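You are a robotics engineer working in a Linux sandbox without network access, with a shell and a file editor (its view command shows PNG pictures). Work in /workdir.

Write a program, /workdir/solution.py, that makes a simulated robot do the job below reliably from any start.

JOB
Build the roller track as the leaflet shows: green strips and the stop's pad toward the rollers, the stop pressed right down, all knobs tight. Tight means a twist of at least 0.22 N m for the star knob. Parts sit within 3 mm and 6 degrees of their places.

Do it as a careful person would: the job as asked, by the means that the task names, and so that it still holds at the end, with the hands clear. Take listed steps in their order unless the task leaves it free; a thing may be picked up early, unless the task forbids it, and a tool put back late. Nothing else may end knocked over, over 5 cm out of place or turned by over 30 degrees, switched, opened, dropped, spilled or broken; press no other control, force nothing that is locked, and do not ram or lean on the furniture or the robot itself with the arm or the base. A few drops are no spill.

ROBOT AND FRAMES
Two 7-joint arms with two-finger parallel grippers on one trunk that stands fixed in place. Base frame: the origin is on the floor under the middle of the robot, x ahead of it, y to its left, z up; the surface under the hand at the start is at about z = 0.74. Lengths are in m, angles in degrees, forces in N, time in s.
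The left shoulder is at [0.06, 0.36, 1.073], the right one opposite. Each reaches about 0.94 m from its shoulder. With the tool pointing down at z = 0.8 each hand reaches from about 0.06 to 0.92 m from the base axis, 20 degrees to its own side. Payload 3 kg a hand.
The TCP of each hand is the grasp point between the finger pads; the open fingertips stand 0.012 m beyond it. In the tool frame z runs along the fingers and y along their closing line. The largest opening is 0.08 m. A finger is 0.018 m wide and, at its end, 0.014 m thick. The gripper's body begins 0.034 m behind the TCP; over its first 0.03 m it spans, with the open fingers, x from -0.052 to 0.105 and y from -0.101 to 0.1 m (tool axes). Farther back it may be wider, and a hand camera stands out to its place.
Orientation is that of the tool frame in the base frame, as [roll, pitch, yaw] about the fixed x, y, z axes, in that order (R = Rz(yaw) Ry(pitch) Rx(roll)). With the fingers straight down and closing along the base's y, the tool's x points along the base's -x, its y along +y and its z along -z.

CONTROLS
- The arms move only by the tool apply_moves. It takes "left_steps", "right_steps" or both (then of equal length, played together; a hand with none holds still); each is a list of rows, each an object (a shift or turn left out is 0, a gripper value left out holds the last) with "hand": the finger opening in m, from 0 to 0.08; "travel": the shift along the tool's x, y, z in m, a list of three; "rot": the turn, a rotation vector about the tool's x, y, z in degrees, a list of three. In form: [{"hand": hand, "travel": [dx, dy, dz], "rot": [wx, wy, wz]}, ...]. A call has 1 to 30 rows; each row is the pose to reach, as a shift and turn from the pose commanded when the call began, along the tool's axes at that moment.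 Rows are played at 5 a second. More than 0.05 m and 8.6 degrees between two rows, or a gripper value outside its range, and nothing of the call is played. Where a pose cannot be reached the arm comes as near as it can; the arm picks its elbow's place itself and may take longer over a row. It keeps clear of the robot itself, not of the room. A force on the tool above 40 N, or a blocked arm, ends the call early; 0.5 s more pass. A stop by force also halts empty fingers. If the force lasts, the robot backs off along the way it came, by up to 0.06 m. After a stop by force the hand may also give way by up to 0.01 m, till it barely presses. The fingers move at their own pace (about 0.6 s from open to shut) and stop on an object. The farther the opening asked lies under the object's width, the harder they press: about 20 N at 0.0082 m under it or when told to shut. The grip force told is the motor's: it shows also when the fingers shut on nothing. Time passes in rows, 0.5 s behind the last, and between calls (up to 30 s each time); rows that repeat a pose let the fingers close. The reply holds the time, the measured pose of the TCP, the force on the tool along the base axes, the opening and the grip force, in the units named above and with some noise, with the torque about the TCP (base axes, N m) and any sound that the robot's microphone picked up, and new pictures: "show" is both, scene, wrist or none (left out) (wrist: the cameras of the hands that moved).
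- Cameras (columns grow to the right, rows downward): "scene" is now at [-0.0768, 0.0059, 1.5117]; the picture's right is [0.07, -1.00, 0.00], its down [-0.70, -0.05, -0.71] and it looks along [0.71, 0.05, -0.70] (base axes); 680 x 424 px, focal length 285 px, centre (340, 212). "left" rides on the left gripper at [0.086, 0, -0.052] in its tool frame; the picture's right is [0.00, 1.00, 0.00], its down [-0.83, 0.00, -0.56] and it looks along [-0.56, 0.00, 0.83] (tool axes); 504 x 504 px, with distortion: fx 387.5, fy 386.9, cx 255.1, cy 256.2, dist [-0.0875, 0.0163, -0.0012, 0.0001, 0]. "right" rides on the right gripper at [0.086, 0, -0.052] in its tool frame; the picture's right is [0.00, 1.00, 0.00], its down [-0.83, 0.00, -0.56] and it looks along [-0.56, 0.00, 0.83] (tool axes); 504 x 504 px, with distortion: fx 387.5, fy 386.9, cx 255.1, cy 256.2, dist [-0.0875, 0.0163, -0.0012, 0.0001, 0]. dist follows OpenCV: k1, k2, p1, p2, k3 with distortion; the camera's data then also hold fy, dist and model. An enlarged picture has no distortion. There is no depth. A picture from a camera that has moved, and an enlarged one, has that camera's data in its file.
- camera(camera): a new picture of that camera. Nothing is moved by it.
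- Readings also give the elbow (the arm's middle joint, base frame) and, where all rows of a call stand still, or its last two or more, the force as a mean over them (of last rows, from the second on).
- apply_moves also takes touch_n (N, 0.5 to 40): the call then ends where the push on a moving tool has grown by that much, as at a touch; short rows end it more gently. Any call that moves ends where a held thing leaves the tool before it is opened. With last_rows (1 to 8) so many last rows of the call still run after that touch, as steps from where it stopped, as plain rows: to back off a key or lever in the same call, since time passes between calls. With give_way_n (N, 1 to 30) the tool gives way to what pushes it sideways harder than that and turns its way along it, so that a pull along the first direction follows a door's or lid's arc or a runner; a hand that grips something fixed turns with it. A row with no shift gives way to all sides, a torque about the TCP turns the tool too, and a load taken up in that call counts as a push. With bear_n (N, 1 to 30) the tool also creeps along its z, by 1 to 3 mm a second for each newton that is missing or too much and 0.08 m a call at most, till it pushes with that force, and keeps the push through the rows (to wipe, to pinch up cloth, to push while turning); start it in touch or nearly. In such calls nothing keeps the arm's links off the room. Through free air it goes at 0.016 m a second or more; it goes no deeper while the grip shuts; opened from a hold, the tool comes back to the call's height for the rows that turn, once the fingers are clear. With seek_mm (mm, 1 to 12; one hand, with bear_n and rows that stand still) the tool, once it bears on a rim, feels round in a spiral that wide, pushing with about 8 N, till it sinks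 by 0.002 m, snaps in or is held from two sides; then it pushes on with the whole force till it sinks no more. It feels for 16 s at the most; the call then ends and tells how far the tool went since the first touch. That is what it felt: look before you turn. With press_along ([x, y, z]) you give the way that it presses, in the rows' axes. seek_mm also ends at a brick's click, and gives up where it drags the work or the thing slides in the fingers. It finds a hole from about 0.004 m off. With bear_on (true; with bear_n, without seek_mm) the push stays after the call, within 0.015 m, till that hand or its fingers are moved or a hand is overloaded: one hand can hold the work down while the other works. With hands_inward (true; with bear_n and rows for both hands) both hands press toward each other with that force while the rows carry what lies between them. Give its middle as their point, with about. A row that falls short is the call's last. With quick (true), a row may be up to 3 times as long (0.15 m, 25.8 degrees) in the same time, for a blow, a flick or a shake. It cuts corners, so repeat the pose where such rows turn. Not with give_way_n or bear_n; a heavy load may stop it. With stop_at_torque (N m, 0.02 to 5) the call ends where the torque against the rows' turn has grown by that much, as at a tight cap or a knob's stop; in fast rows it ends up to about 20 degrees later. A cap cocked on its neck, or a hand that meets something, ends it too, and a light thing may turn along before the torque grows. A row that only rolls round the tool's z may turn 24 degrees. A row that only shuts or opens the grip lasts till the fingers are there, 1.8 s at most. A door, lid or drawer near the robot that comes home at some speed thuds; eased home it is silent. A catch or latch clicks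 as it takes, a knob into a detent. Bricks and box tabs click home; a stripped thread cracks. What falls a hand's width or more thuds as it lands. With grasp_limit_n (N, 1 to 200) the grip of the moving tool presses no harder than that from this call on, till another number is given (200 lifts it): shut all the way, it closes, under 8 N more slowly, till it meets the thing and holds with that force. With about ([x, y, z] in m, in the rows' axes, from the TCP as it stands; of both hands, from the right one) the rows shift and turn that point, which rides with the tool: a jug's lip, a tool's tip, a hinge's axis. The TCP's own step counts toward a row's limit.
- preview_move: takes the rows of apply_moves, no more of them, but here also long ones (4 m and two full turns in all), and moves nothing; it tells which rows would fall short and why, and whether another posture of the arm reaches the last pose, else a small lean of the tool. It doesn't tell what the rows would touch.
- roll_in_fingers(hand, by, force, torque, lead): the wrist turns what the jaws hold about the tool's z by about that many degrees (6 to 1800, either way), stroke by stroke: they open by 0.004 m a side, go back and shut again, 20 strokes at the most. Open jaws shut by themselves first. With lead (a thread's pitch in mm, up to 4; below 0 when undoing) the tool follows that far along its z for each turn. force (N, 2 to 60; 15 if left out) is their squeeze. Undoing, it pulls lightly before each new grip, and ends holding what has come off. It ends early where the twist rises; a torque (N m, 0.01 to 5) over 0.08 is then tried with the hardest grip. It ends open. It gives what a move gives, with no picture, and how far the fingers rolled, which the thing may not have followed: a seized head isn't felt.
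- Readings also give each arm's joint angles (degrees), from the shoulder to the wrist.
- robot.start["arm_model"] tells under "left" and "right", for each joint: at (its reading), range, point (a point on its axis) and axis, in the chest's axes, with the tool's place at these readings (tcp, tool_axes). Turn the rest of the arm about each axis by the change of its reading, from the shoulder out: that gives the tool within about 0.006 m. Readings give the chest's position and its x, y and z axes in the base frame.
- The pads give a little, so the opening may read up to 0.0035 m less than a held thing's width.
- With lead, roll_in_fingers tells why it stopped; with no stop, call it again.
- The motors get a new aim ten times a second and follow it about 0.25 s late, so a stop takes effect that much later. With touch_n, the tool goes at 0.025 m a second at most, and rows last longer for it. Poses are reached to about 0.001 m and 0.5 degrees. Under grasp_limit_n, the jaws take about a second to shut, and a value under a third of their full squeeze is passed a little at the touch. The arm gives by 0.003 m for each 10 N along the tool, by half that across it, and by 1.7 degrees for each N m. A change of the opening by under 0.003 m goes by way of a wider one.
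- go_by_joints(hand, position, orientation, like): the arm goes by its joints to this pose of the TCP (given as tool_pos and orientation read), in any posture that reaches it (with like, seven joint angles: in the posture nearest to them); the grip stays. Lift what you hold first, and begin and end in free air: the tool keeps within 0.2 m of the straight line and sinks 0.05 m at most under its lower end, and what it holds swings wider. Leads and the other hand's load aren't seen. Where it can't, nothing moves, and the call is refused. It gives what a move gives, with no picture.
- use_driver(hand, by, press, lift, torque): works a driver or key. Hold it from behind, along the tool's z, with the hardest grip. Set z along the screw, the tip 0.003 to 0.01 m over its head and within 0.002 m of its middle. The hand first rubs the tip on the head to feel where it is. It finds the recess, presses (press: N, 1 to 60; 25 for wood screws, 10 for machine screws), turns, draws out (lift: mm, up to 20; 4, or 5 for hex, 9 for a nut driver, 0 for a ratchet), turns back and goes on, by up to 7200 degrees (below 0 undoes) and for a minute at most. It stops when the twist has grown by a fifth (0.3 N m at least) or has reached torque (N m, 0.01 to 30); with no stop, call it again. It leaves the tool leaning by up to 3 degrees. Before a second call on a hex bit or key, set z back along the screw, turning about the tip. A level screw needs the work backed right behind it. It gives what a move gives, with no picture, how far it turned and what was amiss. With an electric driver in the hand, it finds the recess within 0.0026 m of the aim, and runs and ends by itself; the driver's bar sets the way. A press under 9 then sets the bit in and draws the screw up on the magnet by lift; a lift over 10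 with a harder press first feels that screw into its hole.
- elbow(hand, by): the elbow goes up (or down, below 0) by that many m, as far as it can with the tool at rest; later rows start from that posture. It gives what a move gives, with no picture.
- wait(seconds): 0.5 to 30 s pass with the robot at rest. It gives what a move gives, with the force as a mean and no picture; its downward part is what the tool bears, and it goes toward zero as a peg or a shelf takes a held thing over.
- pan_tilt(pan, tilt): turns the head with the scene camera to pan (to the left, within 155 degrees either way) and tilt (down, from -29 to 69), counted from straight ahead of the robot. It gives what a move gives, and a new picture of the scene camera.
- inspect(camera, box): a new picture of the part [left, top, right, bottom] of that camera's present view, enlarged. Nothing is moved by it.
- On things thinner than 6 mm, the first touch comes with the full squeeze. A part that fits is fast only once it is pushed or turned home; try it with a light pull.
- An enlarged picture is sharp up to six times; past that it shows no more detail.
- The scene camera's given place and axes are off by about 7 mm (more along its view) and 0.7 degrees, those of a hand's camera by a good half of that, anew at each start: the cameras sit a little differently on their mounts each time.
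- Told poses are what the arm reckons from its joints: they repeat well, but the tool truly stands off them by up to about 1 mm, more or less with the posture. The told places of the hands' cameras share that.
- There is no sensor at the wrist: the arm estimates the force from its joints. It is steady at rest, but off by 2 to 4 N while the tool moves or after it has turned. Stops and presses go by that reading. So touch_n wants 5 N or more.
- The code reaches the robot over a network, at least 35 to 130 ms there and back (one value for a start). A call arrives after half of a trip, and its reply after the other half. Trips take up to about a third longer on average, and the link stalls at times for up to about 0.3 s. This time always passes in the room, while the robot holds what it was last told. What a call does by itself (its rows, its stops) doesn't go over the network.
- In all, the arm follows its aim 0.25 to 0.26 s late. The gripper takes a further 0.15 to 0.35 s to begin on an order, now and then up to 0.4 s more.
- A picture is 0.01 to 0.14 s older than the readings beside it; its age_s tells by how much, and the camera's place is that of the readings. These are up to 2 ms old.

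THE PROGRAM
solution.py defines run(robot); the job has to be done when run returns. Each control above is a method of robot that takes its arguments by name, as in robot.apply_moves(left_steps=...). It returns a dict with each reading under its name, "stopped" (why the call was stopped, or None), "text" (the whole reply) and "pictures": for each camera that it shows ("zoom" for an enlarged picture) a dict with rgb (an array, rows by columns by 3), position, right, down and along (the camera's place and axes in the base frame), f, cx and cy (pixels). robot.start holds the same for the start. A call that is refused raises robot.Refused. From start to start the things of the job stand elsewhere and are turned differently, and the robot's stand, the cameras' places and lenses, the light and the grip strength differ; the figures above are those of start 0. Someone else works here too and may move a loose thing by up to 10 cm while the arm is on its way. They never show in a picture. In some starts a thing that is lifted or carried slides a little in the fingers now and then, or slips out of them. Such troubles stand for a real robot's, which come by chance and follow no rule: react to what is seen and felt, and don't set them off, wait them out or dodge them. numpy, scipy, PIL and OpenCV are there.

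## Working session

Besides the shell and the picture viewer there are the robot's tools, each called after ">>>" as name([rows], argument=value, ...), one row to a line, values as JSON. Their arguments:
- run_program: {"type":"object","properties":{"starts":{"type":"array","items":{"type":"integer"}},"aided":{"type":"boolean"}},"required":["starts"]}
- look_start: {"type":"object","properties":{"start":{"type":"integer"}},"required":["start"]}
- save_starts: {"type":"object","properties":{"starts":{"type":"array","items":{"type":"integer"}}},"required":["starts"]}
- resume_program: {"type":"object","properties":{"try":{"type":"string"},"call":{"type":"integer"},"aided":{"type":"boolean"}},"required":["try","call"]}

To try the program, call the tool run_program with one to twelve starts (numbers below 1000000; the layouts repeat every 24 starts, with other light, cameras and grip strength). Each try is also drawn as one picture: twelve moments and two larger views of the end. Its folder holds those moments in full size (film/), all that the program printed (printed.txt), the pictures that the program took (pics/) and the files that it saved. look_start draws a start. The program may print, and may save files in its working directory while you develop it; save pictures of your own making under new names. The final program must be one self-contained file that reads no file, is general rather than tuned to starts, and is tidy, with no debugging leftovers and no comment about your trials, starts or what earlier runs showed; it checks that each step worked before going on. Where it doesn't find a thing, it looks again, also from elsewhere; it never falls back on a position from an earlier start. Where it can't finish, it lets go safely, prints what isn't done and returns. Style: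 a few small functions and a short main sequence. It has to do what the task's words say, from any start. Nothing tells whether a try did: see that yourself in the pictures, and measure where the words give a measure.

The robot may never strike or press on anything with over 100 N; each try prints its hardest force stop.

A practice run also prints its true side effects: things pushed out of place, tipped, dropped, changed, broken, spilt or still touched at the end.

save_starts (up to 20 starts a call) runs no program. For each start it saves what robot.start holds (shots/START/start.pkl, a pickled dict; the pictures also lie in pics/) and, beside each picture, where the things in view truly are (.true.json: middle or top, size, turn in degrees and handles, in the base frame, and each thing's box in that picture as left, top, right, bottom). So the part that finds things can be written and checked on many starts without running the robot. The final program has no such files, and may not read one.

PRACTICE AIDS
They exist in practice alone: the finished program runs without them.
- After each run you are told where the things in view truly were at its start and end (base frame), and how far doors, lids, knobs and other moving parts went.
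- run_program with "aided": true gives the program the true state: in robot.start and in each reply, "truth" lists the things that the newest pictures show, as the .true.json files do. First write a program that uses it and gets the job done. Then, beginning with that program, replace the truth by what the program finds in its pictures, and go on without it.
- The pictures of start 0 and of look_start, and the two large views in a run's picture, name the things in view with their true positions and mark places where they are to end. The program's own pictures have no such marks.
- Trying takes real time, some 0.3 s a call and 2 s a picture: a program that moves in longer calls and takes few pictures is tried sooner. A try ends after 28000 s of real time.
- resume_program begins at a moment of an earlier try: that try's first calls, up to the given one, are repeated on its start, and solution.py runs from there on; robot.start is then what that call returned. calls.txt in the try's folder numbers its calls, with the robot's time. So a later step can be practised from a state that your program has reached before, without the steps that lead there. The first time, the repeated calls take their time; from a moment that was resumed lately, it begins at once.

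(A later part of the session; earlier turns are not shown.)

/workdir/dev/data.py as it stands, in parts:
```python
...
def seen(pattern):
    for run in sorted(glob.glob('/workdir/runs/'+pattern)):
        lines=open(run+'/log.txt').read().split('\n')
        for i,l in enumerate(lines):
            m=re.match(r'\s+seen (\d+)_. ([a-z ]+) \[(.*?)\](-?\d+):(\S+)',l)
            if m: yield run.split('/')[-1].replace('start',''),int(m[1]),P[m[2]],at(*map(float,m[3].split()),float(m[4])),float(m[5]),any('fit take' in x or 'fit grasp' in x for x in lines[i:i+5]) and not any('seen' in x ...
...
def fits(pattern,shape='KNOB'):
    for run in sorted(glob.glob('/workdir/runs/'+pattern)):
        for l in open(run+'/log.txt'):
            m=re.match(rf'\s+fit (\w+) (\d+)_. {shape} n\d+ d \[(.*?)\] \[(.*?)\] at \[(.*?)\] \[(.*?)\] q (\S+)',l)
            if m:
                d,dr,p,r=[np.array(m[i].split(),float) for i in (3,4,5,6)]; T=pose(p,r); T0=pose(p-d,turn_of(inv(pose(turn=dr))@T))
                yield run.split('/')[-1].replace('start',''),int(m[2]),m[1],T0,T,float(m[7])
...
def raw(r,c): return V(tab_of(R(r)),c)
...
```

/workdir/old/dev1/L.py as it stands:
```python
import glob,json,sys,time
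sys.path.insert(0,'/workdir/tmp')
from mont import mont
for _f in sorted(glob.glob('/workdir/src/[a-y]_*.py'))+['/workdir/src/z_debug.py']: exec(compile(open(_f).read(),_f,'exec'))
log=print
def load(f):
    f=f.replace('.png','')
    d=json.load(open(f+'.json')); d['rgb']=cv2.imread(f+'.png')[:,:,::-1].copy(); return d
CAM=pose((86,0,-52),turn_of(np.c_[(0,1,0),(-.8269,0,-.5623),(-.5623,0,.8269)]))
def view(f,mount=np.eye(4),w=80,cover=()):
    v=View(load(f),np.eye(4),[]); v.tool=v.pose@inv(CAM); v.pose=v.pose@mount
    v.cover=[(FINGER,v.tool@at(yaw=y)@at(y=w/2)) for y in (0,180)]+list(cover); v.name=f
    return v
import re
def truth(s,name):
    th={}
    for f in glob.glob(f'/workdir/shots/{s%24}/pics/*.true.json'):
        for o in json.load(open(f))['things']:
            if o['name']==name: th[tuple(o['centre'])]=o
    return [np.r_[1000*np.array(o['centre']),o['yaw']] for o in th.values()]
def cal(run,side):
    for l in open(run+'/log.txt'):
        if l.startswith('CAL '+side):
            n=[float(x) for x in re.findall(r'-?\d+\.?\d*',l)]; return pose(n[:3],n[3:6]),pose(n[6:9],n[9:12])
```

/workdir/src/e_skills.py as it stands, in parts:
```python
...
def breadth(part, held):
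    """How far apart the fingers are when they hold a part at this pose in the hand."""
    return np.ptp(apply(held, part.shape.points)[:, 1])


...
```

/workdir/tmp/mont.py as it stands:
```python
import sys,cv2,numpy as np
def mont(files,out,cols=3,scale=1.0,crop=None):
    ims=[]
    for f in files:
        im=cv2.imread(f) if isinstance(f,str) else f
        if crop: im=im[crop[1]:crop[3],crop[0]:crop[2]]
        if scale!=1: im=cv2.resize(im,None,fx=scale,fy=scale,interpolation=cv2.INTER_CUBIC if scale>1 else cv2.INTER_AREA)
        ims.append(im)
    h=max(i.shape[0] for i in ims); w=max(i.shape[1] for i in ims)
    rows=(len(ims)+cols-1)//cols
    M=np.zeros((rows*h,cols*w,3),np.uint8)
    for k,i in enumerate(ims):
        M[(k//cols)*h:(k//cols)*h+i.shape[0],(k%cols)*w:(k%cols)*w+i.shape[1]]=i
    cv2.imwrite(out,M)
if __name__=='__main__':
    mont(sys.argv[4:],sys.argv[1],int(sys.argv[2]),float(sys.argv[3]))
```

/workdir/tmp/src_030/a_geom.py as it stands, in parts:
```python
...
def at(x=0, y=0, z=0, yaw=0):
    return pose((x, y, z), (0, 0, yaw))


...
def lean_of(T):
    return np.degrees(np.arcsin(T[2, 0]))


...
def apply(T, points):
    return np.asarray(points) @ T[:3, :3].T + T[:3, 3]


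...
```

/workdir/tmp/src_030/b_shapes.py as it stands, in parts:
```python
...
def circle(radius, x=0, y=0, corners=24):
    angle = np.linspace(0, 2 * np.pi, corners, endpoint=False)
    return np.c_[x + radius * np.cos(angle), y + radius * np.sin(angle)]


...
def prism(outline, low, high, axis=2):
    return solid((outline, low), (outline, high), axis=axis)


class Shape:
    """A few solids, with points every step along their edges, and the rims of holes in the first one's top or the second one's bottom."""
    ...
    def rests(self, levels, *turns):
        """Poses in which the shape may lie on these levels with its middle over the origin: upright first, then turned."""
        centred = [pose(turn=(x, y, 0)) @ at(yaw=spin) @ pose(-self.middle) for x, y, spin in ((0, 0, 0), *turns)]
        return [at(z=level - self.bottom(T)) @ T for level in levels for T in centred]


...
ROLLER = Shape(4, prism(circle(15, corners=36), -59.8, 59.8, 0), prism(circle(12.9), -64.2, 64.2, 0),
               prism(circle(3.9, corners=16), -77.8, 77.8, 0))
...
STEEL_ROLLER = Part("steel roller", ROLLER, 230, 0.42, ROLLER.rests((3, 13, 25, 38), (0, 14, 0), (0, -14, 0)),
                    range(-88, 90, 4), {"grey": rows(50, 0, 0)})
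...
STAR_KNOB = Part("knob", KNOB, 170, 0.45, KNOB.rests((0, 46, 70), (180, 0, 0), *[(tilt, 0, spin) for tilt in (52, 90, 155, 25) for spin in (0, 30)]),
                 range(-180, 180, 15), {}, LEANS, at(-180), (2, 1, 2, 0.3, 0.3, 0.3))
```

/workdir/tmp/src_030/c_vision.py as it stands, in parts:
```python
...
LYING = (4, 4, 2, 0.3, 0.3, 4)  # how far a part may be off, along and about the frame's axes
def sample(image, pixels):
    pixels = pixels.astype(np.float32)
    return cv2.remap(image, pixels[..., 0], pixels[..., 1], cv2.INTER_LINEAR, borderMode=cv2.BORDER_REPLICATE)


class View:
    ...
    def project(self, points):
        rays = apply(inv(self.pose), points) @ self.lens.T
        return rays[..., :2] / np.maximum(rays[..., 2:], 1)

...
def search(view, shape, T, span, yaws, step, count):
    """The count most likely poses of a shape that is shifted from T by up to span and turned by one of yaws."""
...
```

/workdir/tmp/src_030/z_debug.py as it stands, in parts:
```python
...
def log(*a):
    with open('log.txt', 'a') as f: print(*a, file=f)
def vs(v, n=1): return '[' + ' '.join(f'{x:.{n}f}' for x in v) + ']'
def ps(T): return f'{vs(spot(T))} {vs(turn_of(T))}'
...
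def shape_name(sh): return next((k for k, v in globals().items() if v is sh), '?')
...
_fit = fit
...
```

```bash
cd /workdir; for s in 84 86 87 89 90 92 93 94; do echo "== $s: $(grep TROUBLE runs/030_start$s/log.txt | cut -c9-42 | tr '\n' ';' | cut -c1-400)"; done; c=$(grep -m1 TROUBLE runs/030_start84/log.txt | cut -d' ' -f2); dev/lb 030_start84 $((c-10)) $((c+26)) | cut -c1-135
```

```text
== 84: 467 the knob isn't seen where it s;468 stopped in row 4 (right hand):;477 the knob isn't seen where it s;493 stopped in row 3 (right hand):;508 stopped in row 3 (right hand):;523 stopped in row 3 (right hand):;539 stopped in row 4 (right hand):;554 stopped in row 3 (right hand):;
== 86: 
== 87: 296 the knob isn't seen where it s;307 stopped in row 17 (left hand):;615 stopped in row 27 (right hand);627 the knob isn't seen where it s;
== 89: 
== 90: 
== 92: 158 the stop isn't seen where it s;489 the fingers don't hold the kno;500 the fingers don't hold the kno;
== 93: 486 the knob isn't seen where it s;498 stopped in row 12 (right hand);525 stopped in row 12 (right hand);525 the knob has slipped out;
== 94: 266 the fingers don't hold the kno;476 the fingers don't hold the kno;487 the fingers don't hold the kno;498 the fingers don't hold the kno;
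 seen 0457_r knob [-117.7 -470 -0.1]42:0.67
 #458 r 826.8 [-117.8 -470.2 61] -137.8 0.1 F [0.3 2.2 -0.3] w 45.9 0.1
 #459 r 829.2 [-117.7 -469.7 16.5] -137.8 0.1 F [1.2 0.8 -0.1] w 45.9 0
  grasp 0460_r KNOB n2 d [0 0.5 0.1] [0 0 -0.2] at [-117.7 -469.5 0] [0 0 41.6] q 0.58
 #461 r 831.2 [-117.6 -469.7 16.7] -138.2 0.1 F [0 0.3 -0.5] w 32.7 32.1
 #462 r 837.2 [-80.4 -111.7 119.9] 5.3 0.1 F [0.7 2.1 -1.9] w 32.7 32
  m 0463_r KNOB n64 d [-2.3 -0.8 -0.1] [-0.3 0.9 0.6] at [-82.7 -112.5 103.2] [-1.3 -0.4 -174.2] q 0.29 F[0.2 0.2 -0.2]0.64
 #464 r 840.3 [-76.4 -111.6 99.9] 4.3 1 F [1.2 3.1 0.4] w 32.7 31.9
  m 0465_r KNOB n48 d [-0.5 0.3 -0.4] [-0.3 0.1 -0.2] at [-79 -112.1 82.7] [-0.2 -0.8 -175.4] q 0.36 F[0.4 -0.1 0]0.59
 #466 r 843.1 [-76.1 -111.5 95.5] 4.3 1.1 F [-2.2 -0.7 3.8] w 32.1 32
TROUBLE 467 the knob isn't seen where it should be
  m 0467_r KNOB n80 d [1.3 0.3 5.1] [0.4 0.9 0.1] at [-77.4 -111.7 83.4] [-1.3 -0.1 -175.3] q 0.23 F[0.4 -0.2 -0.3]0.56
 #468 r 846 [-80.2 -111.8 103.1] 0.3 0.7 F [3.9 2.6 -2] w 31.9 32.2 stopped in row 4 (right hand): the force on the tool passed its lim
TROUBLE 468 stopped in row 4 (right hand): the force on the tool passed its limit at 40 N (the readings are from after the stop); the c
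 #469 r 847.2 [-80.2 -111.8 103.1] 0.3 0.8 F [-0.4 -0.3 0.4] w 31.9 31.5 TOUCH
 #470 r 848.4 [-80.2 -111.8 103.1] 0.3 0.9 F [0.7 0.4 1] w 31.9 32.2 TOUCH
 #471 r 849.6 [-81.2 -113 103] 0.3 0.9 F [1.1 -0.7 1.4] w 41.8 0
 #472 r 851 [-81.1 -112.8 162.6] 0.3 0.9 F [0.2 1 -0.1] w 41.8 0
 #473 r 857.1 [-83.3 -112.4 186.4] -149.9 5.3 F [1 -2.7 0.2] w 79.9 0
 seen 0474_r knob [-64.5 -110.1 78.9]-67:0.61 up[0.4 0.7 0.6] [-12.4 -130.7 17.7]-167:0.45 up[0.5 0.9 0]
 #475 r 869.8 [-73.2 -110.1 137.7] -7.3 51.9 F [0.6 -1.5 0.7] w 48.9 0
 #476 r 872.2 [-73.3 -110.3 92.6] -7.3 51.9 F [-0.4 0.5 -0.1] w 48.9 0
TROUBLE 477 the knob isn't seen where it should be
  grasp 0477_r KNOB n80 d [-1.2 -1.2 -1.5] [-0.9 0.7 3] at [-65.7 -111.3 77.4] [28.4 -44.8 -49.4] q 0.24
 #478 r 874.5 [-73.3 -110.6 92.4] -7.3 51.9 F [0 0.5 0.1] w 52.9 0
 #479 r 876.1 [-73.3 -110.2 151.9] -7.2 51.9 F [0.1 0.2 1] w 52.9 0.3
 #480 r 877.6 [-73.4 -110.4 200.6] -7.3 51.9 F [-0.9 2.5 0.6] w 79.9 0
 #481 r 880.1 [-90.3 -350.1 331.9] -90.1 25.1 F [-0.4 0.1 0] w 79.9 0
 seen 0482_r knob [-30.7 -438.5 -0.3]119:0.92 [116.5 -361.3 0.1]92:0.60
 #483 r 884.9 [-31.9 -439.6 99.8] -120.8 5.3 F [0.5 -1.4 -0.4] w 79.9 0.1
 seen 0484_r knob [-31 -437.9 -0.4]57:0.73 [-36.5 -446.9 0.2]179:0.34
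 #485 r 887.5 [-31.2 -437 60.9] -123.6 0.4 F [-0.7 0.9 0.7] w 46.7 0.1
 #486 r 890 [-31.3 -437.2 15.2] -123.7 0.4 F [0.7 -0.4 -0.7] w 46.7 0.2
  grasp 0487_r KNOB n2 d [0.1 0.5 0.4] [0 0 -0.2] at [-30.9 -437.4 0] [0 0 56.4] q 0.60
 #488 r 892.1 [-31.2 -437.1 15.3] -123.6 0.4 F [0.5 -0.6 -0.7] w 32.4 32.1
 #489 r 897.5 [-78.7 -112.3 120.3] 4.8 0.6 F [1.7 1.2 -0.9] w 32.4 32.2
  m 0490_r KNOB n46 d [-1 0 0.3] [-0.1 -0.1 0] at [-79.7 -112.2 105.3] [-0.1 0.4 -175.1] q 0.37 F[0.3 0.1 -0.5]0.59
 #491 r 900.5 [-76.7 -111.4 114.5] 5.2 1.2 F [-7 -0.4 24.7] w 32.4 32.3
  m 0492_r KNOB n54 d [0.3 0.1 0.4] [0.4 -0.4 -0.4] at [-77.2 -111.4 99.9] [2.3 0.5 -175.1] q 0.34 F[0.2 -0.1 -0.4]0.61
 #493 r 903 [-75 -111.4 114.4] 5.1 0.9 F [-0.2 0.5 3.5] w 32.4 31.7 stopped in row 3 (right hand): the force on the tool passed its lim
TROUBLE 493 stopped in row 3 (right hand): the force on the tool passed its limit at 48 N (the readings are from after the stop); the c
```

```bash
cd /workdir && dev/pm 4 0.7 030_84:463o:255,400,100 030_84:465o:255,400,100 030_84:467o:255,400,100 030_84:490o:255,400,100 030_84:474o:255,255,100 030_84:477o:255,380,120 030_84:460o:255,400,100 030_84:492o:255,400,100
```

```text
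(no output)
```

View /workdir/tmp/m.jpg

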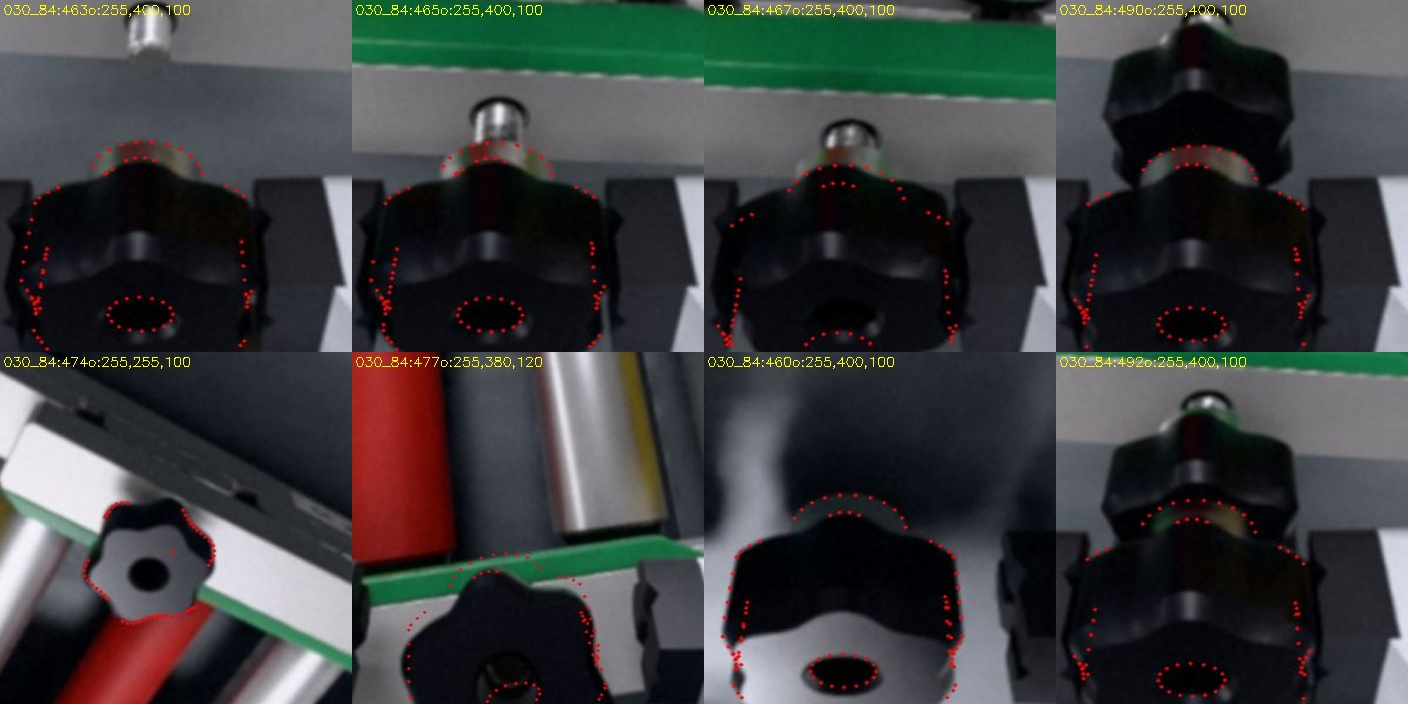

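```bash
cd /workdir && dev/lb 030_start93 480 545 | cut -c1-150 | grep -v "w 80\|w 79"
```

```text
  m 0480_r KNOB n40 d [0.4 0.1 0] [0 0 0] at [-78.9 -111.9 83.6] [0 0 -54.7] q 0.40 F[-0.1 0.1 -0.3]0.68
 #481 r 879.4 [-73.7 -111.8 95.3] 5.2 0.4 F [-0.3 0.2 1.3] w 32.4 27.9
  m 0482_r KNOB n28 d [0.2 0 0.1] [0 0 0] at [-78.6 -111.9 76.9] [0 0 -54.7] q 0.44 F[0.1 -0.1 0]0.67
 #483 r 885.2 [-73.8 -111.9 95.4] -144.9 0.3 F [1.8 -2.7 4.4] w 32.4 27.7
 #484 r 890.2 [-74.5 -112.1 94.2] 5.7 0.4 F [0.7 0.3 0.7] w 46.4 0.1
 #485 r 891 [-73.3 -111.8 95.6] 4.9 0.4 F [0.4 -0.1 0.1] w 46.4 0
TROUBLE 486 the knob isn't seen where it should be
  see_knob 0486_r KNOB n80 d [1.5 1.1 8] [0 0.6 15.7] at [-77.5 -110.9 85] [0 0.6 15.7] q 0.03
 #487 r 893.4 [-73.3 -111.9 95.9] 5 0.5 F [0.5 -0.3 0] w 50.4 0
 #488 r 895 [-73.1 -111.5 156.2] 5 0.5 F [0 0.5 -0.1] w 50.4 0
 seen 0491_r knob [-45 -471.7 -0.2]148:0.90 [69.5 -348.6 -0.1]-89:0.86
 seen 0493_r knob [-44.1 -471.7 -0.1]85:0.79
 #494 r 906.8 [-44.6 -472.2 61.2] -155.3 0.2 F [1.4 -1.2 1.7] w 46 0.3
 #495 r 909.4 [-43.9 -471.9 16.1] -155.3 0.2 F [0.1 -0.5 -0.3] w 46 0.1
  grasp 0496_r KNOB n2 d [0.4 0.2 -0.3] [0 0 -0.4] at [-43.7 -471.5 -0.4] [0 0 84.4] q 0.71
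 #497 r 911.5 [-44 -471.8 16] -155.3 0.2 F [0.1 -0.6 -0.3] w 33.1 27.8
 #498 r 914.3 [-55.5 -349.5 59.1] -100.9 0.1 F [-0.3 0.5 -0.4] w 0 20.9 stopped in row 12 (right hand): the held thing left the tool; the commanded po
TROUBLE 498 stopped in row 12 (right hand): the held thing left the tool; the commanded pose is now the measured one
 #499 r 915.7 [-55.3 -351.1 58.8] -101.1 0.2 F [-0.1 0 -0.5] w 10 0
 #500 r 917.1 [-55.7 -350.2 118.6] -101 0.2 F [-1.2 0.6 0.2] w 10 0.1
 seen 0502_r knob [-84.5 -399.9 26.2]39:0.62 up[0 0 -1]
 #503 r 934.6 [-84.2 -400 60.9] 38.8 27.9 F [-0.7 0.3 -0.8] w 46 0
 #504 r 935.4 [-84.2 -399.6 61] 38.7 27.9 F [-0.7 0.3 -1] w 46 0.1
 #505 r 937.8 [-84.2 -399.5 29.2] 38.8 27.9 F [-0.7 0 -0.8] w 46 0.1 TOUCH
 #506 r 938.9 [-83.6 -400.2 28.4] 38.7 27.9 F [-0.6 -0.9 0.9] w 45.9 0.1 TOUCH
 #507 r 940.4 [-84.7 -400.1 28.4] 38.7 27.9 F [-0.9 -0.1 -0.2] w 49.9 0
 #508 r 941.8 [-84.2 -399.9 88.4] 38.8 27.8 F [0.6 -0.5 -0.4] w 49.9 0
 seen 0510_r knob [-88.1 -398.2 24.9]96:0.50 up[0 0 -1]
 #511 r 960.6 [-88.1 -398.4 61.5] -24.9 28.3 F [1.4 1.2 -0.6] w 46.9 0
 #512 r 963.1 [-87.7 -398.3 20] -24.7 28.1 F [-2.2 -1.5 7.3] w 46.8 0
  grasp 0513_r KNOB n24 d [0.5 -0.1 1.9] [0.1 0 0.1] at [-87.7 -398.3 26.8] [120.6 133.1 0.5] q 0.46
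 #514 r 964.9 [-87 -398.2 20.1] -24.6 27.8 F [-1.5 -0.9 7.3] w 31.9 28.1
 #515 r 970.1 [-182 -0.1 46.8] 0.2 61.4 F [-0.6 -0.5 1.6] w 31.9 27.4
 #516 r 971.8 [-181.7 -0.6 28.5] 0.2 61.4 F [0.2 -0.5 0.1] w 31.9 27.8
 #517 r 973.2 [-181.8 -0.4 28.2] 0.2 61.4 F [0 -0.3 0.2] w 41.9 0.1
 #518 r 974.8 [-181.8 -0.2 88] 0.2 61.4 F [0.4 -1.4 -0.7] w 41.9 0.1
 seen 0520_r knob [-187.2 -3.6 13.6]90:0.47 up[-0.1 1 0.1]
 #521 r 989.9 [-176 -2.7 63.5] -179.6 26.5 F [0.7 -2.1 0] w 49.9 0
 #522 r 992.4 [-176.4 -2.7 20] -179.6 26.5 F [-0.3 -0.4 0.4] w 49.9 0
  grasp 0523_r KNOB n40 d [-0.6 -0.9 1.5] [0.2 0.2 1] at [-187.8 -4.5 15.2] [59.8 70.3 67.2] q 0.40
 #524 r 995 [-176.4 -2.7 20.1] -179.5 26.5 F [-0.3 -0.2 0.1] w 33 27.8
 #525 r 999 [-179.7 0 37.2] 179.6 27.7 F [0.5 0 0.6] w 0 19.7 stopped in row 12 (right hand): the held thing left the tool; the commanded pose is now 
TROUBLE 525 stopped in row 12 (right hand): the held thing left the tool; the commanded pose is now the measured one
TROUBLE 525 the knob has slipped out
 #526 r 1000.2 [-179.7 0 37.2] 179.6 27.7 F [0.6 0.2 0.6] w 10 0.2
 #527 r 1001.8 [-180.1 -0.4 97] 179.6 27.7 F [0.5 0 0.6] w 10 0.1
 seen 0529_r knob
 seen 0532_r knob [-286.1 1.1 20.5]-134:0.85 up[0 0.1 -1]
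 seen 0534_r knob [-285 1.6 19.4]-134:0.71 up[0 0 -1]
 #535 r 1050.4 [-284.3 1.9 61] -13.7 27.9 F [-0.5 2.6 -2.1] w 46.7 0.1
 #536 r 1052.8 [-284.6 1.7 17.1] -13.7 27.9 F [0.2 -0.3 0.2] w 46.7 0.1
  grasp 0537_r KNOB n16 d [-1.9 0.1 1.4] [0.1 0 0.1] at [-286.9 1.7 20.8] [-70.5 164 -1] q 0.49
 #538 r 1054.6 [-284.6 1.5 17] -13.7 27.9 F [0.2 -0.4 0.1] w 32.2 28.4
 #539 r 1059 [-179.8 0.7 39.4] 0.2 51.8 F [0 -1 1.7] w 32.2 28.1
 #540 r 1060.8 [-179.4 0.5 20.2] 0 51.9 F [0 0.8 4.3] w 32.1 28.5
 #541 r 1062.7 [-179.3 0.5 20.3] -0.1 51.9 F [0.1 0.7 0.2] w 42 0.1
 #542 r 1064.3 [-180.1 0.2 78.1] 0 51.9 F [-0.2 -0.2 0.2] w 42 0.1
 seen 0544_r knob [-203.5 -6.5 -1.1]-116:0.68
 #545 r 1073.8 [-203 -6.5 59.9] -176.5 0.3 F [-0.1 -0.4 -0.1] w 46 0
```

```bash
cd /workdir && dev/lb 030_start94 262 267 | cut -c1-120; dev/lb 030_start94 473 477 | cut -c1-120;  dev/lb 030_start92 486 490 | cut -c1-120; dev/lb 030_start92 153 160 | cut -c1-120; cd dev; python3 -c "
from L import *
print([round(breadth(STAR_KNOB,at(yaw=y)),1) for y in (0,5,10,20,30)])"
```

```text
 seen 0262_r knob [-74.2 -530.5 -0.4]-90:0.75
 #263 r 468.8 [-73.8 -530.2 60.7] -150 0.1 F [-2.4 0 0.4] w 46.8 0
 #264 r 471.2 [-73.5 -530.6 15.6] -150 0.1 F [1.2 0.2 1.7] w 46.8 0
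  grasp 0265_r KNOB n2 d [0.4 0.2 0.4] [0 0 -0.1] at [-73.8 -530.3 0] [0 0 -89.9] q 0.68
 #266 r 473.1 [-73.5 -530.4 15.7] -150 0.1 F [0.9 0 1.8] w 33.5 39.1
TROUBLE 266 the fingers don't hold the knob
 #267 r 474.5 [-73.5 -530.4 15.7] -150 0.1 F [1 0 1.6] w 37.4 0.2
 #473 r 840.1 [-16.3 -439.5 61.3] -164.8 0.3 F [0 -1 -1.1] w 46 0
 #474 r 842.5 [-16.6 -438.8 15.2] -164.8 0.3 F [-1.3 0.3 1.6] w 46 0
  grasp 0475_r KNOB n2 d [0 0 0.5] [0 0 0] at [-16.8 -439.3 0.3] [0 0 -164.9] q 0.63
 #476 r 844.5 [-16.5 -438.8 15.5] -164.8 0.3 F [-0.6 -0.1 1.6] w 33.5 39.1
TROUBLE 476 the fingers don't hold the knob
 #477 r 845.9 [-16.6 -438.8 15.5] -164.8 0.3 F [-0.7 -0.7 1.1] w 37.4 0.1
 #486 r 830.5 [-103 -524.6 60.7] -179.2 0.1 F [1.6 0.4 0.6] w 46 0.1
 #487 r 832.9 [-102.8 -524.3 14.7] -179.2 0.1 F [-0.2 0.3 -1] w 46 0
  grasp 0488_r KNOB n2 d [0.4 0 0.5] [0 0 0.1] at [-102.9 -524.1 -0.2] [0 0 -119.1] q 0.70
 #489 r 834.9 [-102.8 -524.2 14.7] -179.2 0.1 F [-0.1 0.2 -0.8] w 33.6 26
TROUBLE 489 the fingers don't hold the knob
 #490 r 836.3 [-102.8 -524.2 14.7] -179.2 0.1 F [-0.2 0.1 -0.8] w 37.6 0.1
 seen 0153_l stop [-39.7 445.5 0.8]3:0.91
 #154 l 262.6 [-47.6 449.1 143.7] -177 9 F [1.5 -1.4 -1.9] w 79.2 0.1
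 seen 0155_l stop [-38.9 445.9 0.9]3:0.91
 #156 l 265.3 [-39.4 449.8 87.7] -176.9 10 F [2.4 -0.5 -1.7] w 47.2 0.1
 #157 l 267.6 [-39.3 449.6 43.2] -176.9 9.9 F [0.7 0.5 0.7] w 47.2 0
TROUBLE 158 the stop isn't seen where it should be
  grasp 0158_l STOP n80 d [2.5 0.2 1.7] [-0.3 -0.1 0.2] at [-36.4 446.1 2.6] [-0.2 -0.1 3.3] q 0.05
 #159 l 270.5 [-39.3 449.6 43.1] -176.9 9.9 F [0.5 0.4 0.4] w 51.2 0
 #160 l 272.1 [-39.1 449.7 103.3] -176.9 10 F [-0.2 -0.6 -0.5] w 51.2 0.2
[np.float64(30.5), np.float64(31.6), np.float64(32.5), np.float64(33.6), np.float64(34.1)]
```

```bash
cd /workdir && ls runs/030_start93/film | tail -3; grep -n "seen" runs/030_start93/log.txt | awk -F'seen' '{print $2}' | awk '$1>"0760"' | cut -c1-130 | head -24; dev/pm 3 0.9 030_93:482 030_93:486 030_93:775
```

```text
09_2260s.png
10_2524s.png
11_2901s.png
 where it should be
 0761_r knob
 0763_r knob
 0765_r knob [166.7 -39.9 16.4]176:0.40 up[0.5 0.9 -0.0]
 0767_r knob [-132.7 -336.7 17.3]81:0.41 up[0.6 0.8 -0.1]
 0769_r knob
 0772_r knob [-127.9 -281.1 15.7]87:0.35 up[0.0 1.0 0.1]
 0774_r knob
 0777_r knob
 0779_r knob
 0783_r knob
 0785_r knob
 0787_r knob [167.2 -39.8 15.9]177:0.44 up[0.1 1.0 0.0] [160.1 -71.9 4.6]101:0.37 up[0.2 0.3 0.9] [189.7 31.9 3.4]-12:0.37 up[0.1 
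 0789_r knob [-323.0 -489.4 16.2]-164:0.47 up[0.0 1.0 -0.0] [-126.0 -277.2 18.6]82:0.40 up[0.5 0.9 -0.1]
 0791_r knob
 0793_r knob
 0796_r knob [-128.1 -281.4 15.4]89:0.35 up[-0.0 1.0 0.1]
 0798_r knob
 0801_r knob
 0803_r knob [-26.4 -407.9 17.5]-98:0.42 up[0.5 0.9 -0.1] [-131.9 -337.5 16.5]86:0.35 up[-0.0 1.0 -0.1]
 0805_r knob
 0807_r knob
 0812_r knob
 0814_r knob
```

View /workdir/tmp/m.jpg

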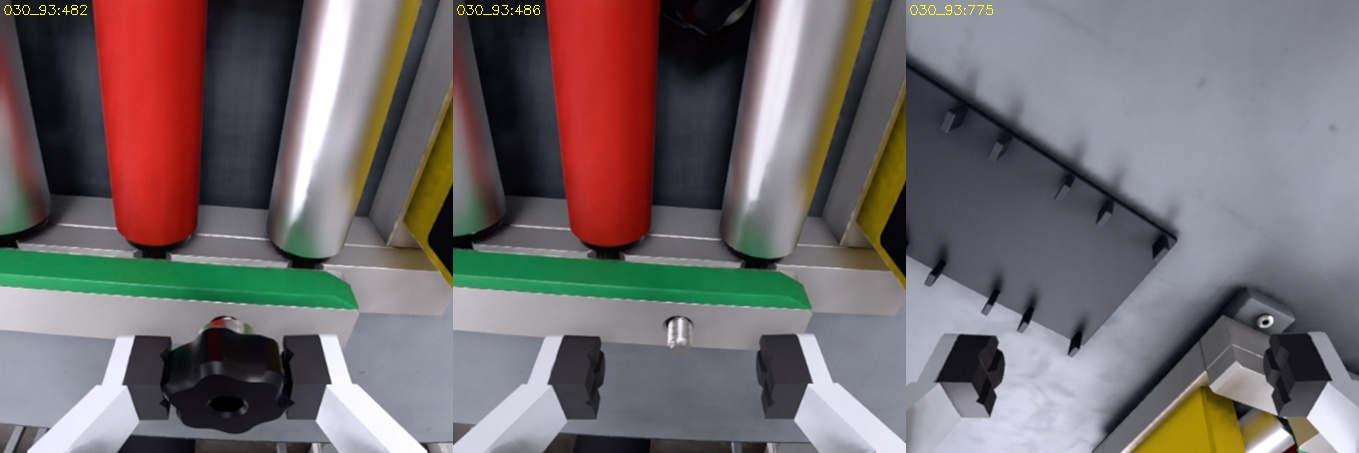

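```bash
cd /workdir && for s in 86 90 89; do echo "== $s"; grep -n "TOUCH" runs/030_start$s/log.txt | grep -v "w 3[0-3]\.\|w 2[0-9]\.\|w 0\." | sed 's/ q \[.*//; s/ M \[[^]]*\]//' | head -8 | cut -c1-110; done; dev/lb 030_start90 56 175 x | grep -v "^  m\|TOUCH" | cut -c1-140 | head -60
```

```text
== 86
== 90
== 89
202:  #190 l 344.8 [-239.1 231.7 32.0] yaw 99.4 lean 0.3 F [1.8 1.3 0.4] w 43.9 0.0
203:  #191 l 345.9 [-238.9 231.7 32.0] yaw 99.4 lean 0.3 F [-0.9 0.0 0.4] w 43.9 0.0
STEP 4 fit_roller right call 65 11:57:07
 seen 0069_r steel roller [-62.4 -360.6 18.2]-1:0.55 [-59 -245.9 18.4]-1:0.51 [-60.6 -303.7 18]-2:0.48
 seen 0071_r steel roller [-62.6 -360.8 18.5]-2:0.62
  grasp 0074_r ROLLER n2 d [0.8 -0.1 -0.3] [0 0 0.2] at [-61.8 -360.9 18.2] [0 0.1 -1.8] q 0.75
STEP 5 fit_roller right call 86 11:58:02
 seen 0089_r steel roller [-59.5 -245.5 18.2]-1:0.52 [-61.1 -303.3 18]-2:0.48
 seen 0091_r steel roller [-58.6 -244.4 18.8]-2:0.48
 seen 0097_r steel roller [-57.8 -249.4 18.3]-2:0.79
 seen 0103_r steel roller [-57 -252.9 16.6]-3:0.49
  grasp 0106_r ROLLER n8 d [-0.5 -0.1 1.2] [0 0 0.1] at [-57.5 -253 17.8] [0 0 -2.5] q 0.52
STEP 6 fit_roller left call 117 11:59:32
 seen 0121_l red roller [-27.9 292.9 18.4]-22:0.55
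 seen 0123_l red roller [-28.2 293.1 18.7]-22:0.71
  grasp 0126_l ROLLER n2 d [-0.2 0.2 1.3] [0 0 0] at [-28.4 293.4 20.1] [0 0 -22.1] q 0.67
STEP 7 fit_roller right call 136 12:00:21
 seen 0140_r steel roller [-59.5 -306.5 18.4]-4:0.48
 seen 0142_r steel roller [-60.1 -313.2 19]-5:0.31
 seen 0145_r steel roller [-59.2 -307.9 18.1]-2:0.39
 seen 0147_r steel roller
 seen 0150_r steel roller [178.4 27.6 18.5]-74:0.42 [153.9 14.9 39.9]-85:0.36 [194.8 12.8 17.9]-73:0.33
 seen 0152_r steel roller [-60.2 -312.2 18.3]-2:0.46
 seen 0154_r steel roller [-60.4 -310.5 18.2]-2:0.36
 seen 0157_r steel roller [-58.8 -307.9 17.9]-2:0.39
 seen 0159_r steel roller [-59.8 -312.5 18.9]-5:0.36
 seen 0162_r steel roller
 seen 0164_r steel roller [-59.9 -309.5 18]-3:0.52 [-270.2 -431.5 29.9]72:0.35 up[0.2 0 1]
 seen 0166_r steel roller
 seen 0168_r steel roller
 seen 0172_r steel roller [-59.8 -312.1 18.6]-2:0.49
 seen 0174_r steel roller [-60.7 -310.4 18.2]-2:0.31
```

```bash
cd /workdir && dev/lb 030_start90 91 107 | cut -c1-100; c=$(grep -m1 "w 4[0-9]\..*TOUCH" runs/030_start86/log.txt | sed 's/ *#\([0-9]*\).*/\1/'); dev/lb 030_start86 $((c-2)) $((c+9)) | cut -c1-100; dev/lb 030_start89 187 198 | cut -c1-100; dev/pm 3 0.9 030_90:91o 030_90:142o 030_90:147 030_90:106o 030_89:188o 030_89:195o
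```

```text
 seen 0091_r steel roller [-58.6 -244.4 18.8]-2:0.48
 #92 r 177.4 [-86.6 -245 69.5] -8.7 31.2 F [0.8 -0.3 0.2] w 40 0.1
 #93 r 179.8 [-86.3 -244.6 28.4] -8.6 31.2 F [-2.5 -0.6 8.5] w 39.8 0.1
 #94 r 181.8 [-86.5 -246.1 29] -8.6 31.1 F [-0.7 -3.4 1.5] w 43.5 0
 #95 r 183.4 [-86.9 -244.6 84.3] -8.9 31.3 F [-0.3 -0.4 -0.3] w 44 0
 #96 r 185.6 [-96.7 -236.8 158.1] -11.1 32.8 F [-0.5 -1.2 -0.7] w 79.9 0
 seen 0097_r steel roller [-57.8 -249.4 18.3]-2:0.79
 #98 r 189.1 [-72.2 -250 67.2] -4.6 17.3 F [-0.8 0.5 0.4] w 42.8 0
 #99 r 191.7 [-71.5 -249.6 26.1] -4.6 17.2 F [-2.3 -0.5 8.2] w 42.8 0
 #100 r 193.1 [-71.4 -250.4 26.5] -4.6 17.2 F [0.4 -3.1 1.8] w 46.6 0
 #101 r 194.7 [-72.4 -250 82.3] -4.7 17.5 F [1.2 0.2 -0.5] w 46.9 0
 #102 r 201.3 [-65.3 -249.7 162.9] 179.7 13.9 F [-1.1 -5.6 -6.5] w 79.9 0.1
 seen 0103_r steel roller [-57 -252.9 16.6]-3:0.49
 #104 r 207.9 [-43.8 -252.7 65] 177.3 14.3 F [-1.3 -5.5 -5] w 45.9 0
 #105 r 210.3 [-43 -253.9 20.9] 177.3 14.2 F [0.1 -0.8 -0.2] w 45.8 0.1
  grasp 0106_r ROLLER n8 d [-0.5 -0.1 1.2] [0 0 0.1] at [-57.5 -253 17.8] [0 0 -2.5] q 0.52
 #107 r 212.1 [-43.1 -253.8 20.8] 177.3 14.2 F [0.1 0.4 -0.1] w 29 40.9
 #1 l 1.2 [-354.7 255.5 328.3] 180 0 F [-0.7 0.2 -0.3] w 80 0.1
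 #2 r 2.3 [-228.6 -179.1 326.8] -180 0 F [0.2 -0.2 0.6] w 80 0
STEP 0 find_frame right call 2 11:53:56
 #3 l 5.6 [-199.6 400.4 259.9] 90 0.3 F [-0.9 -1.1 -6.8] w 80 0
 #4 r 7.5 [-79.9 -41.6 241.8] -165.2 0.1 F [-0.9 -2 1.2] w 80 0
 #6 r 10.3 [0.7 -109.3 208.4] -89.9 0.1 F [-0.6 -2.4 0.4] w 80 0
 #8 r 13.2 [10.4 -59.5 219.6] -20 20.1 F [1.1 -1.6 1.3] w 80 0
 #187 l 338.6 [-237.2 227.5 252.9] 99.5 25.4 F [1.8 2.8 1.5] w 80 0
 seen 0188_l rail [-241.4 232.2 0.2]-80:0.99
 #189 l 342.6 [-238.7 232.3 62.7] 99.5 0.2 F [0.2 0.4 0.4] w 43.9 0
 #190 l 344.8 [-239.1 231.7 32] 99.4 0.3 F [1.8 1.3 0.4] w 43.9 0 TOUCH
 #191 l 345.9 [-238.9 231.7 32] 99.4 0.3 F [-0.9 0 0.4] w 43.9 0 TOUCH
 #192 l 347.1 [-239 231.7 31.9] 99.4 0.3 F [-0.8 -0.5 -0.2] w 47.9 0
 #193 l 348.7 [-239.3 231.9 92.1] 99.4 0.3 F [-2 -0.2 1.5] w 47.9 0.1
 #194 r 349.7 [-199.9 -400.4 260.1] -89.9 0.1 F [0.6 0 0.6] w 80 0.1
 #195 r 351.3 [-200.3 -400.6 320] -89.9 0.1 F [0.3 -0.4 -0.2] w 80 0.1
 #196 l 352.5 [-239.4 232.2 200.5] 99.4 0.5 F [0 -0.1 0.7] w 80 0.2
 #197 l 354.1 [-200 400.2 260.3] 90.1 0.2 F [-1.9 -1.7 0.1] w 80 0.2
 #198 r 355.1 [-199.2 -400.5 259.6] -89.9 0.2 F [-1.2 -2.4 1.1] w 80 0.1
```

View /workdir/tmp/m.jpg

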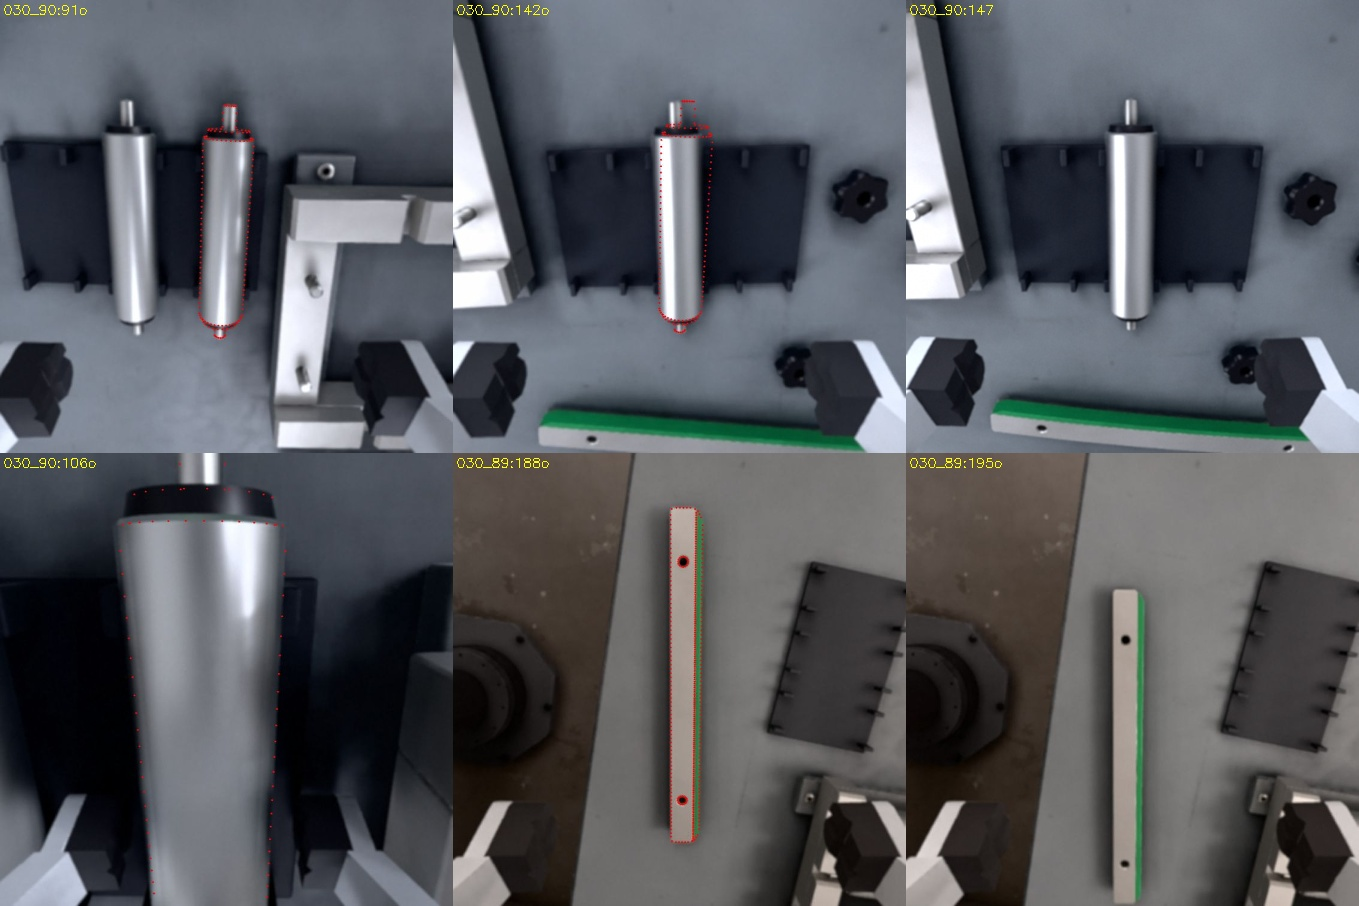

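```bash
cd /workdir/dev && export OMP_NUM_THREADS=1 && cat > t54.py <<'E'
from data import *
v=raw('030_90',147); T=at(-59.3,-307.6,18.2,-2)
for T0 in (T,at(y=1)@T,at(y=-1)@T):
    for reach in 2.1,4,6:
        T1,q=L._fit([v],ROLLER,T0,LYING,reach); print(reach,ps(T1),round(q,2))
for x in (-30,30):
    u=v.project(apply(T,[(x,y,0) for y in np.arange(-20,20.1,1)])); print(sample(v.image,u[None])[0].mean(1).round().astype(int))
print([(ps(T)) for T in search(v,ROLLER,at(-59,-308)@STEEL_ROLLER.rests[0],40,STEEL_ROLLER.yaws,2.5,4)])
print(sorted((q,r[4:],c) for r,c,p,T,q,took in seen('030*') if took and p.shape is ROLLER)[:14])
E
python3 t54.py
```

```text
2.1 [-60.3 -308.7 18.6] [0.0 0.0 -1.2] 0.41
4 [-60.4 -308.7 18.5] [0.0 0.0 -1.1] 0.41
6 [-60.3 -308.7 18.5] [0.0 0.0 -1.1] 0.44
2.1 [-60.1 -306.6 18.4] [0.0 0.0 -1.4] 0.16
4 [-60.4 -308.7 18.5] [0.0 0.0 -1.2] 0.41
6 [-60.4 -308.7 18.5] [0.0 0.0 -1.2] 0.43
2.1 [-60.3 -308.7 18.6] [0.0 0.0 -1.2] 0.42
4 [-60.4 -308.7 18.5] [0.0 0.0 -1.2] 0.43
6 [-60.3 -308.6 18.6] [0.0 0.0 -1.2] 0.41
[  6   8  21  45  73  97 117 135 147 156 161 162 161 158 153 148 143 140 139 145 164 204 248 255 255 254 254 250 220 182 142 100  60  29  22  22  23  25  25  26  26]
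[  4   8  22  41  65  94 117 138 153 163 168 167 163 157 149 143 142 143 146 160 193 240 255 255 255 255 253 223 174 130  89  59  40  30  29  31  32  34  34  34  35]
['[-61.5 -310.5 18.0] [0.0 0.0 -4.0]', '[-61.5 -300.5 18.0] [0.0 0.0 8.0]', '[-64.0 -320.5 18.0] [0.0 0.0 -12.0]', '[-66.5 -328.0 18.0] [0.0 0.0 -20.0]']
[(0.42, '85', 87), (0.43, '95', 125), (0.44, '84', 81), (0.45, '89', 123), (0.45, '90', 218), (0.47, '91', 83), (0.48, '87', 138), (0.49, '90', 103), (0.5, '93', 89), (0.51, '89', 48), (0.51, '93', 127), (0.51, '94', 81), (0.52, '87', 100), (0.54, '86', 141)]
```

```bash
cd /workdir/dev && export OMP_NUM_THREADS=1 && cat > t55.py <<'E'
from data import *
import collections
from multiprocessing import Pool
TONES={'lin':lambda I:I,'sqrt':lambda I:20*np.sqrt(I+6),'log':lambda I:90*np.log(I+20)}
def roller(r): return Shape(4, prism(circle(r, corners=36), -59.8, 59.8, 0), prism(circle(12.9), -64.2, 64.2, 0), prism(circle(3.9, corners=16), -77.8, 77.8, 0))
jobs=[(r,c,'seen '+p.name[-6:],p.shape is ROLLER and 'ROLLER' or shape_name(p.shape),T,LYING) for r,c,p,T,q,took in seen('030*') if took and T[2,3]<19.5]
jobs+=[('030_90',c,'bad','ROLLER',at(-60,-310.5,18.3,-2.3),LYING) for c in (142,147,154)]
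for n in 'ROLLER','STOP','RAIL','KNOB':
    f=[(r,c,n+' '+k,n,T,(1,1,1,.3,.3,.5)) for r,c,k,T0,T,q in fits('030*',n) if q>.26]
    jobs+=[j for i,j in enumerate(f) if i%(1 if j[2]=='KNOB measure' else 10 if 'see' in j[2] else 3)==0]
def do(j):
    r,c,k,n,T,sp=j; v=raw(r,c); I=v.image; out=[]
    if k=='KNOB measure': k+=f' {lean_of(v.tool)>10}'
    for f in TONES.values():
        v.image=np.float32(f(I)); out.append(L._fit([v],getattr(L,n),T,sp,5)[1])
    return k,out
if __name__=='__main__':
    H=collections.defaultdict(list)
    for k,o in Pool(2).map(do,jobs): H[k].append(o)
    for k,o in H.items(): print(f'{k:20}{len(o):4}',*[vs(np.percentile(c,(0,10,50)),2) for c in np.array(o).T])
E
time python3 t55.py
```

```text
seen roller           72 [0.42 0.49 0.61] [0.45 0.49 0.59] [0.39 0.49 0.55]
seen stop             12 [0.88 0.91 0.91] [0.88 0.90 0.91] [0.87 0.90 0.91]
seen rail             24 [0.97 0.98 0.99] [0.78 0.87 0.98] [0.58 0.62 0.89]
seen knob             75 [0.07 0.69 0.79] [0.05 0.74 0.83] [0.06 0.73 0.84]
bad                    3 [0.28 0.28 0.30] [0.48 0.49 0.49] [0.49 0.49 0.49]
ROLLER grasp          19 [0.50 0.52 0.61] [0.49 0.52 0.60] [0.49 0.50 0.59]
ROLLER measure       119 [0.30 0.50 0.65] [0.29 0.50 0.64] [0.30 0.48 0.61]
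STOP grasp            12 [0.52 0.61 0.67] [0.64 0.65 0.70] [0.58 0.61 0.68]
STOP measure          25 [0.36 0.54 0.62] [0.23 0.55 0.67] [0.23 0.51 0.65]
RAIL grasp             9 [0.79 0.82 0.88] [0.77 0.78 0.85] [0.71 0.75 0.80]
RAIL measure          56 [0.58 0.75 0.85] [0.58 0.69 0.83] [0.47 0.66 0.80]
KNOB grasp            22 [0.47 0.49 0.61] [0.46 0.54 0.66] [0.37 0.47 0.60]
KNOB measure True    107 [0.36 0.46 0.59] [0.40 0.50 0.61] [0.33 0.48 0.59]
KNOB see_knob         90 [0.52 0.58 0.70] [0.55 0.62 0.72] [0.53 0.60 0.69]
KNOB measure False    57 [0.11 0.28 0.40] [0.33 0.38 0.49] [0.33 0.37 0.50]
real	0m28.304s
user	0m49.740s
sys	0m4.575s
```

```bash
cd /workdir/dev && export OMP_NUM_THREADS=1 && sed -i "s/^TONES=.*/TONES={'a':lambda I:I-80*np.exp(-I\/40),'b':lambda I:I-140*np.exp(-I\/70),'c':lambda I:26*np.sqrt(I+15),'d':lambda I:30*np.sqrt(I+40)}/" t55.py && python3 t55.py
```

```text
seen roller           72 [0.44 0.52 0.59] [0.46 0.53 0.60] [0.42 0.52 0.60] [0.48 0.52 0.61]
seen stop             12 [0.89 0.90 0.91] [0.88 0.90 0.91] [0.88 0.90 0.91] [0.88 0.90 0.91]
seen rail             24 [0.81 0.89 0.98] [0.83 0.93 0.98] [0.82 0.92 0.98] [0.89 0.94 0.98]
seen knob             75 [0.05 0.73 0.82] [0.07 0.73 0.82] [0.05 0.74 0.82] [0.02 0.73 0.81]
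bad                    3 [0.46 0.47 0.51] [0.44 0.45 0.48] [0.46 0.46 0.49] [0.39 0.40 0.44]
ROLLER grasp          19 [0.49 0.53 0.61] [0.51 0.53 0.61] [0.51 0.53 0.62] [0.51 0.54 0.61]
ROLLER measure       119 [0.34 0.52 0.66] [0.31 0.53 0.67] [0.31 0.51 0.67] [0.34 0.52 0.67]
STOP grasp            12 [0.65 0.66 0.71] [0.60 0.67 0.71] [0.65 0.66 0.70] [0.60 0.66 0.69]
STOP measure          25 [0.25 0.60 0.69] [0.27 0.61 0.70] [0.24 0.61 0.68] [0.24 0.60 0.67]
RAIL grasp             9 [0.79 0.79 0.85] [0.78 0.79 0.85] [0.77 0.78 0.87] [0.79 0.79 0.88]
RAIL measure          56 [0.58 0.72 0.84] [0.58 0.71 0.84] [0.57 0.71 0.84] [0.58 0.71 0.85]
KNOB grasp            22 [0.54 0.56 0.66] [0.53 0.57 0.68] [0.53 0.57 0.66] [0.49 0.58 0.67]
KNOB measure True    107 [0.41 0.51 0.61] [0.42 0.51 0.61] [0.42 0.51 0.61] [0.40 0.50 0.61]
KNOB see_knob         90 [0.56 0.63 0.72] [0.55 0.64 0.72] [0.56 0.63 0.72] [0.55 0.64 0.73]
KNOB measure False    57 [0.31 0.39 0.52] [0.33 0.37 0.51] [0.33 0.39 0.49] [0.31 0.37 0.49]
```

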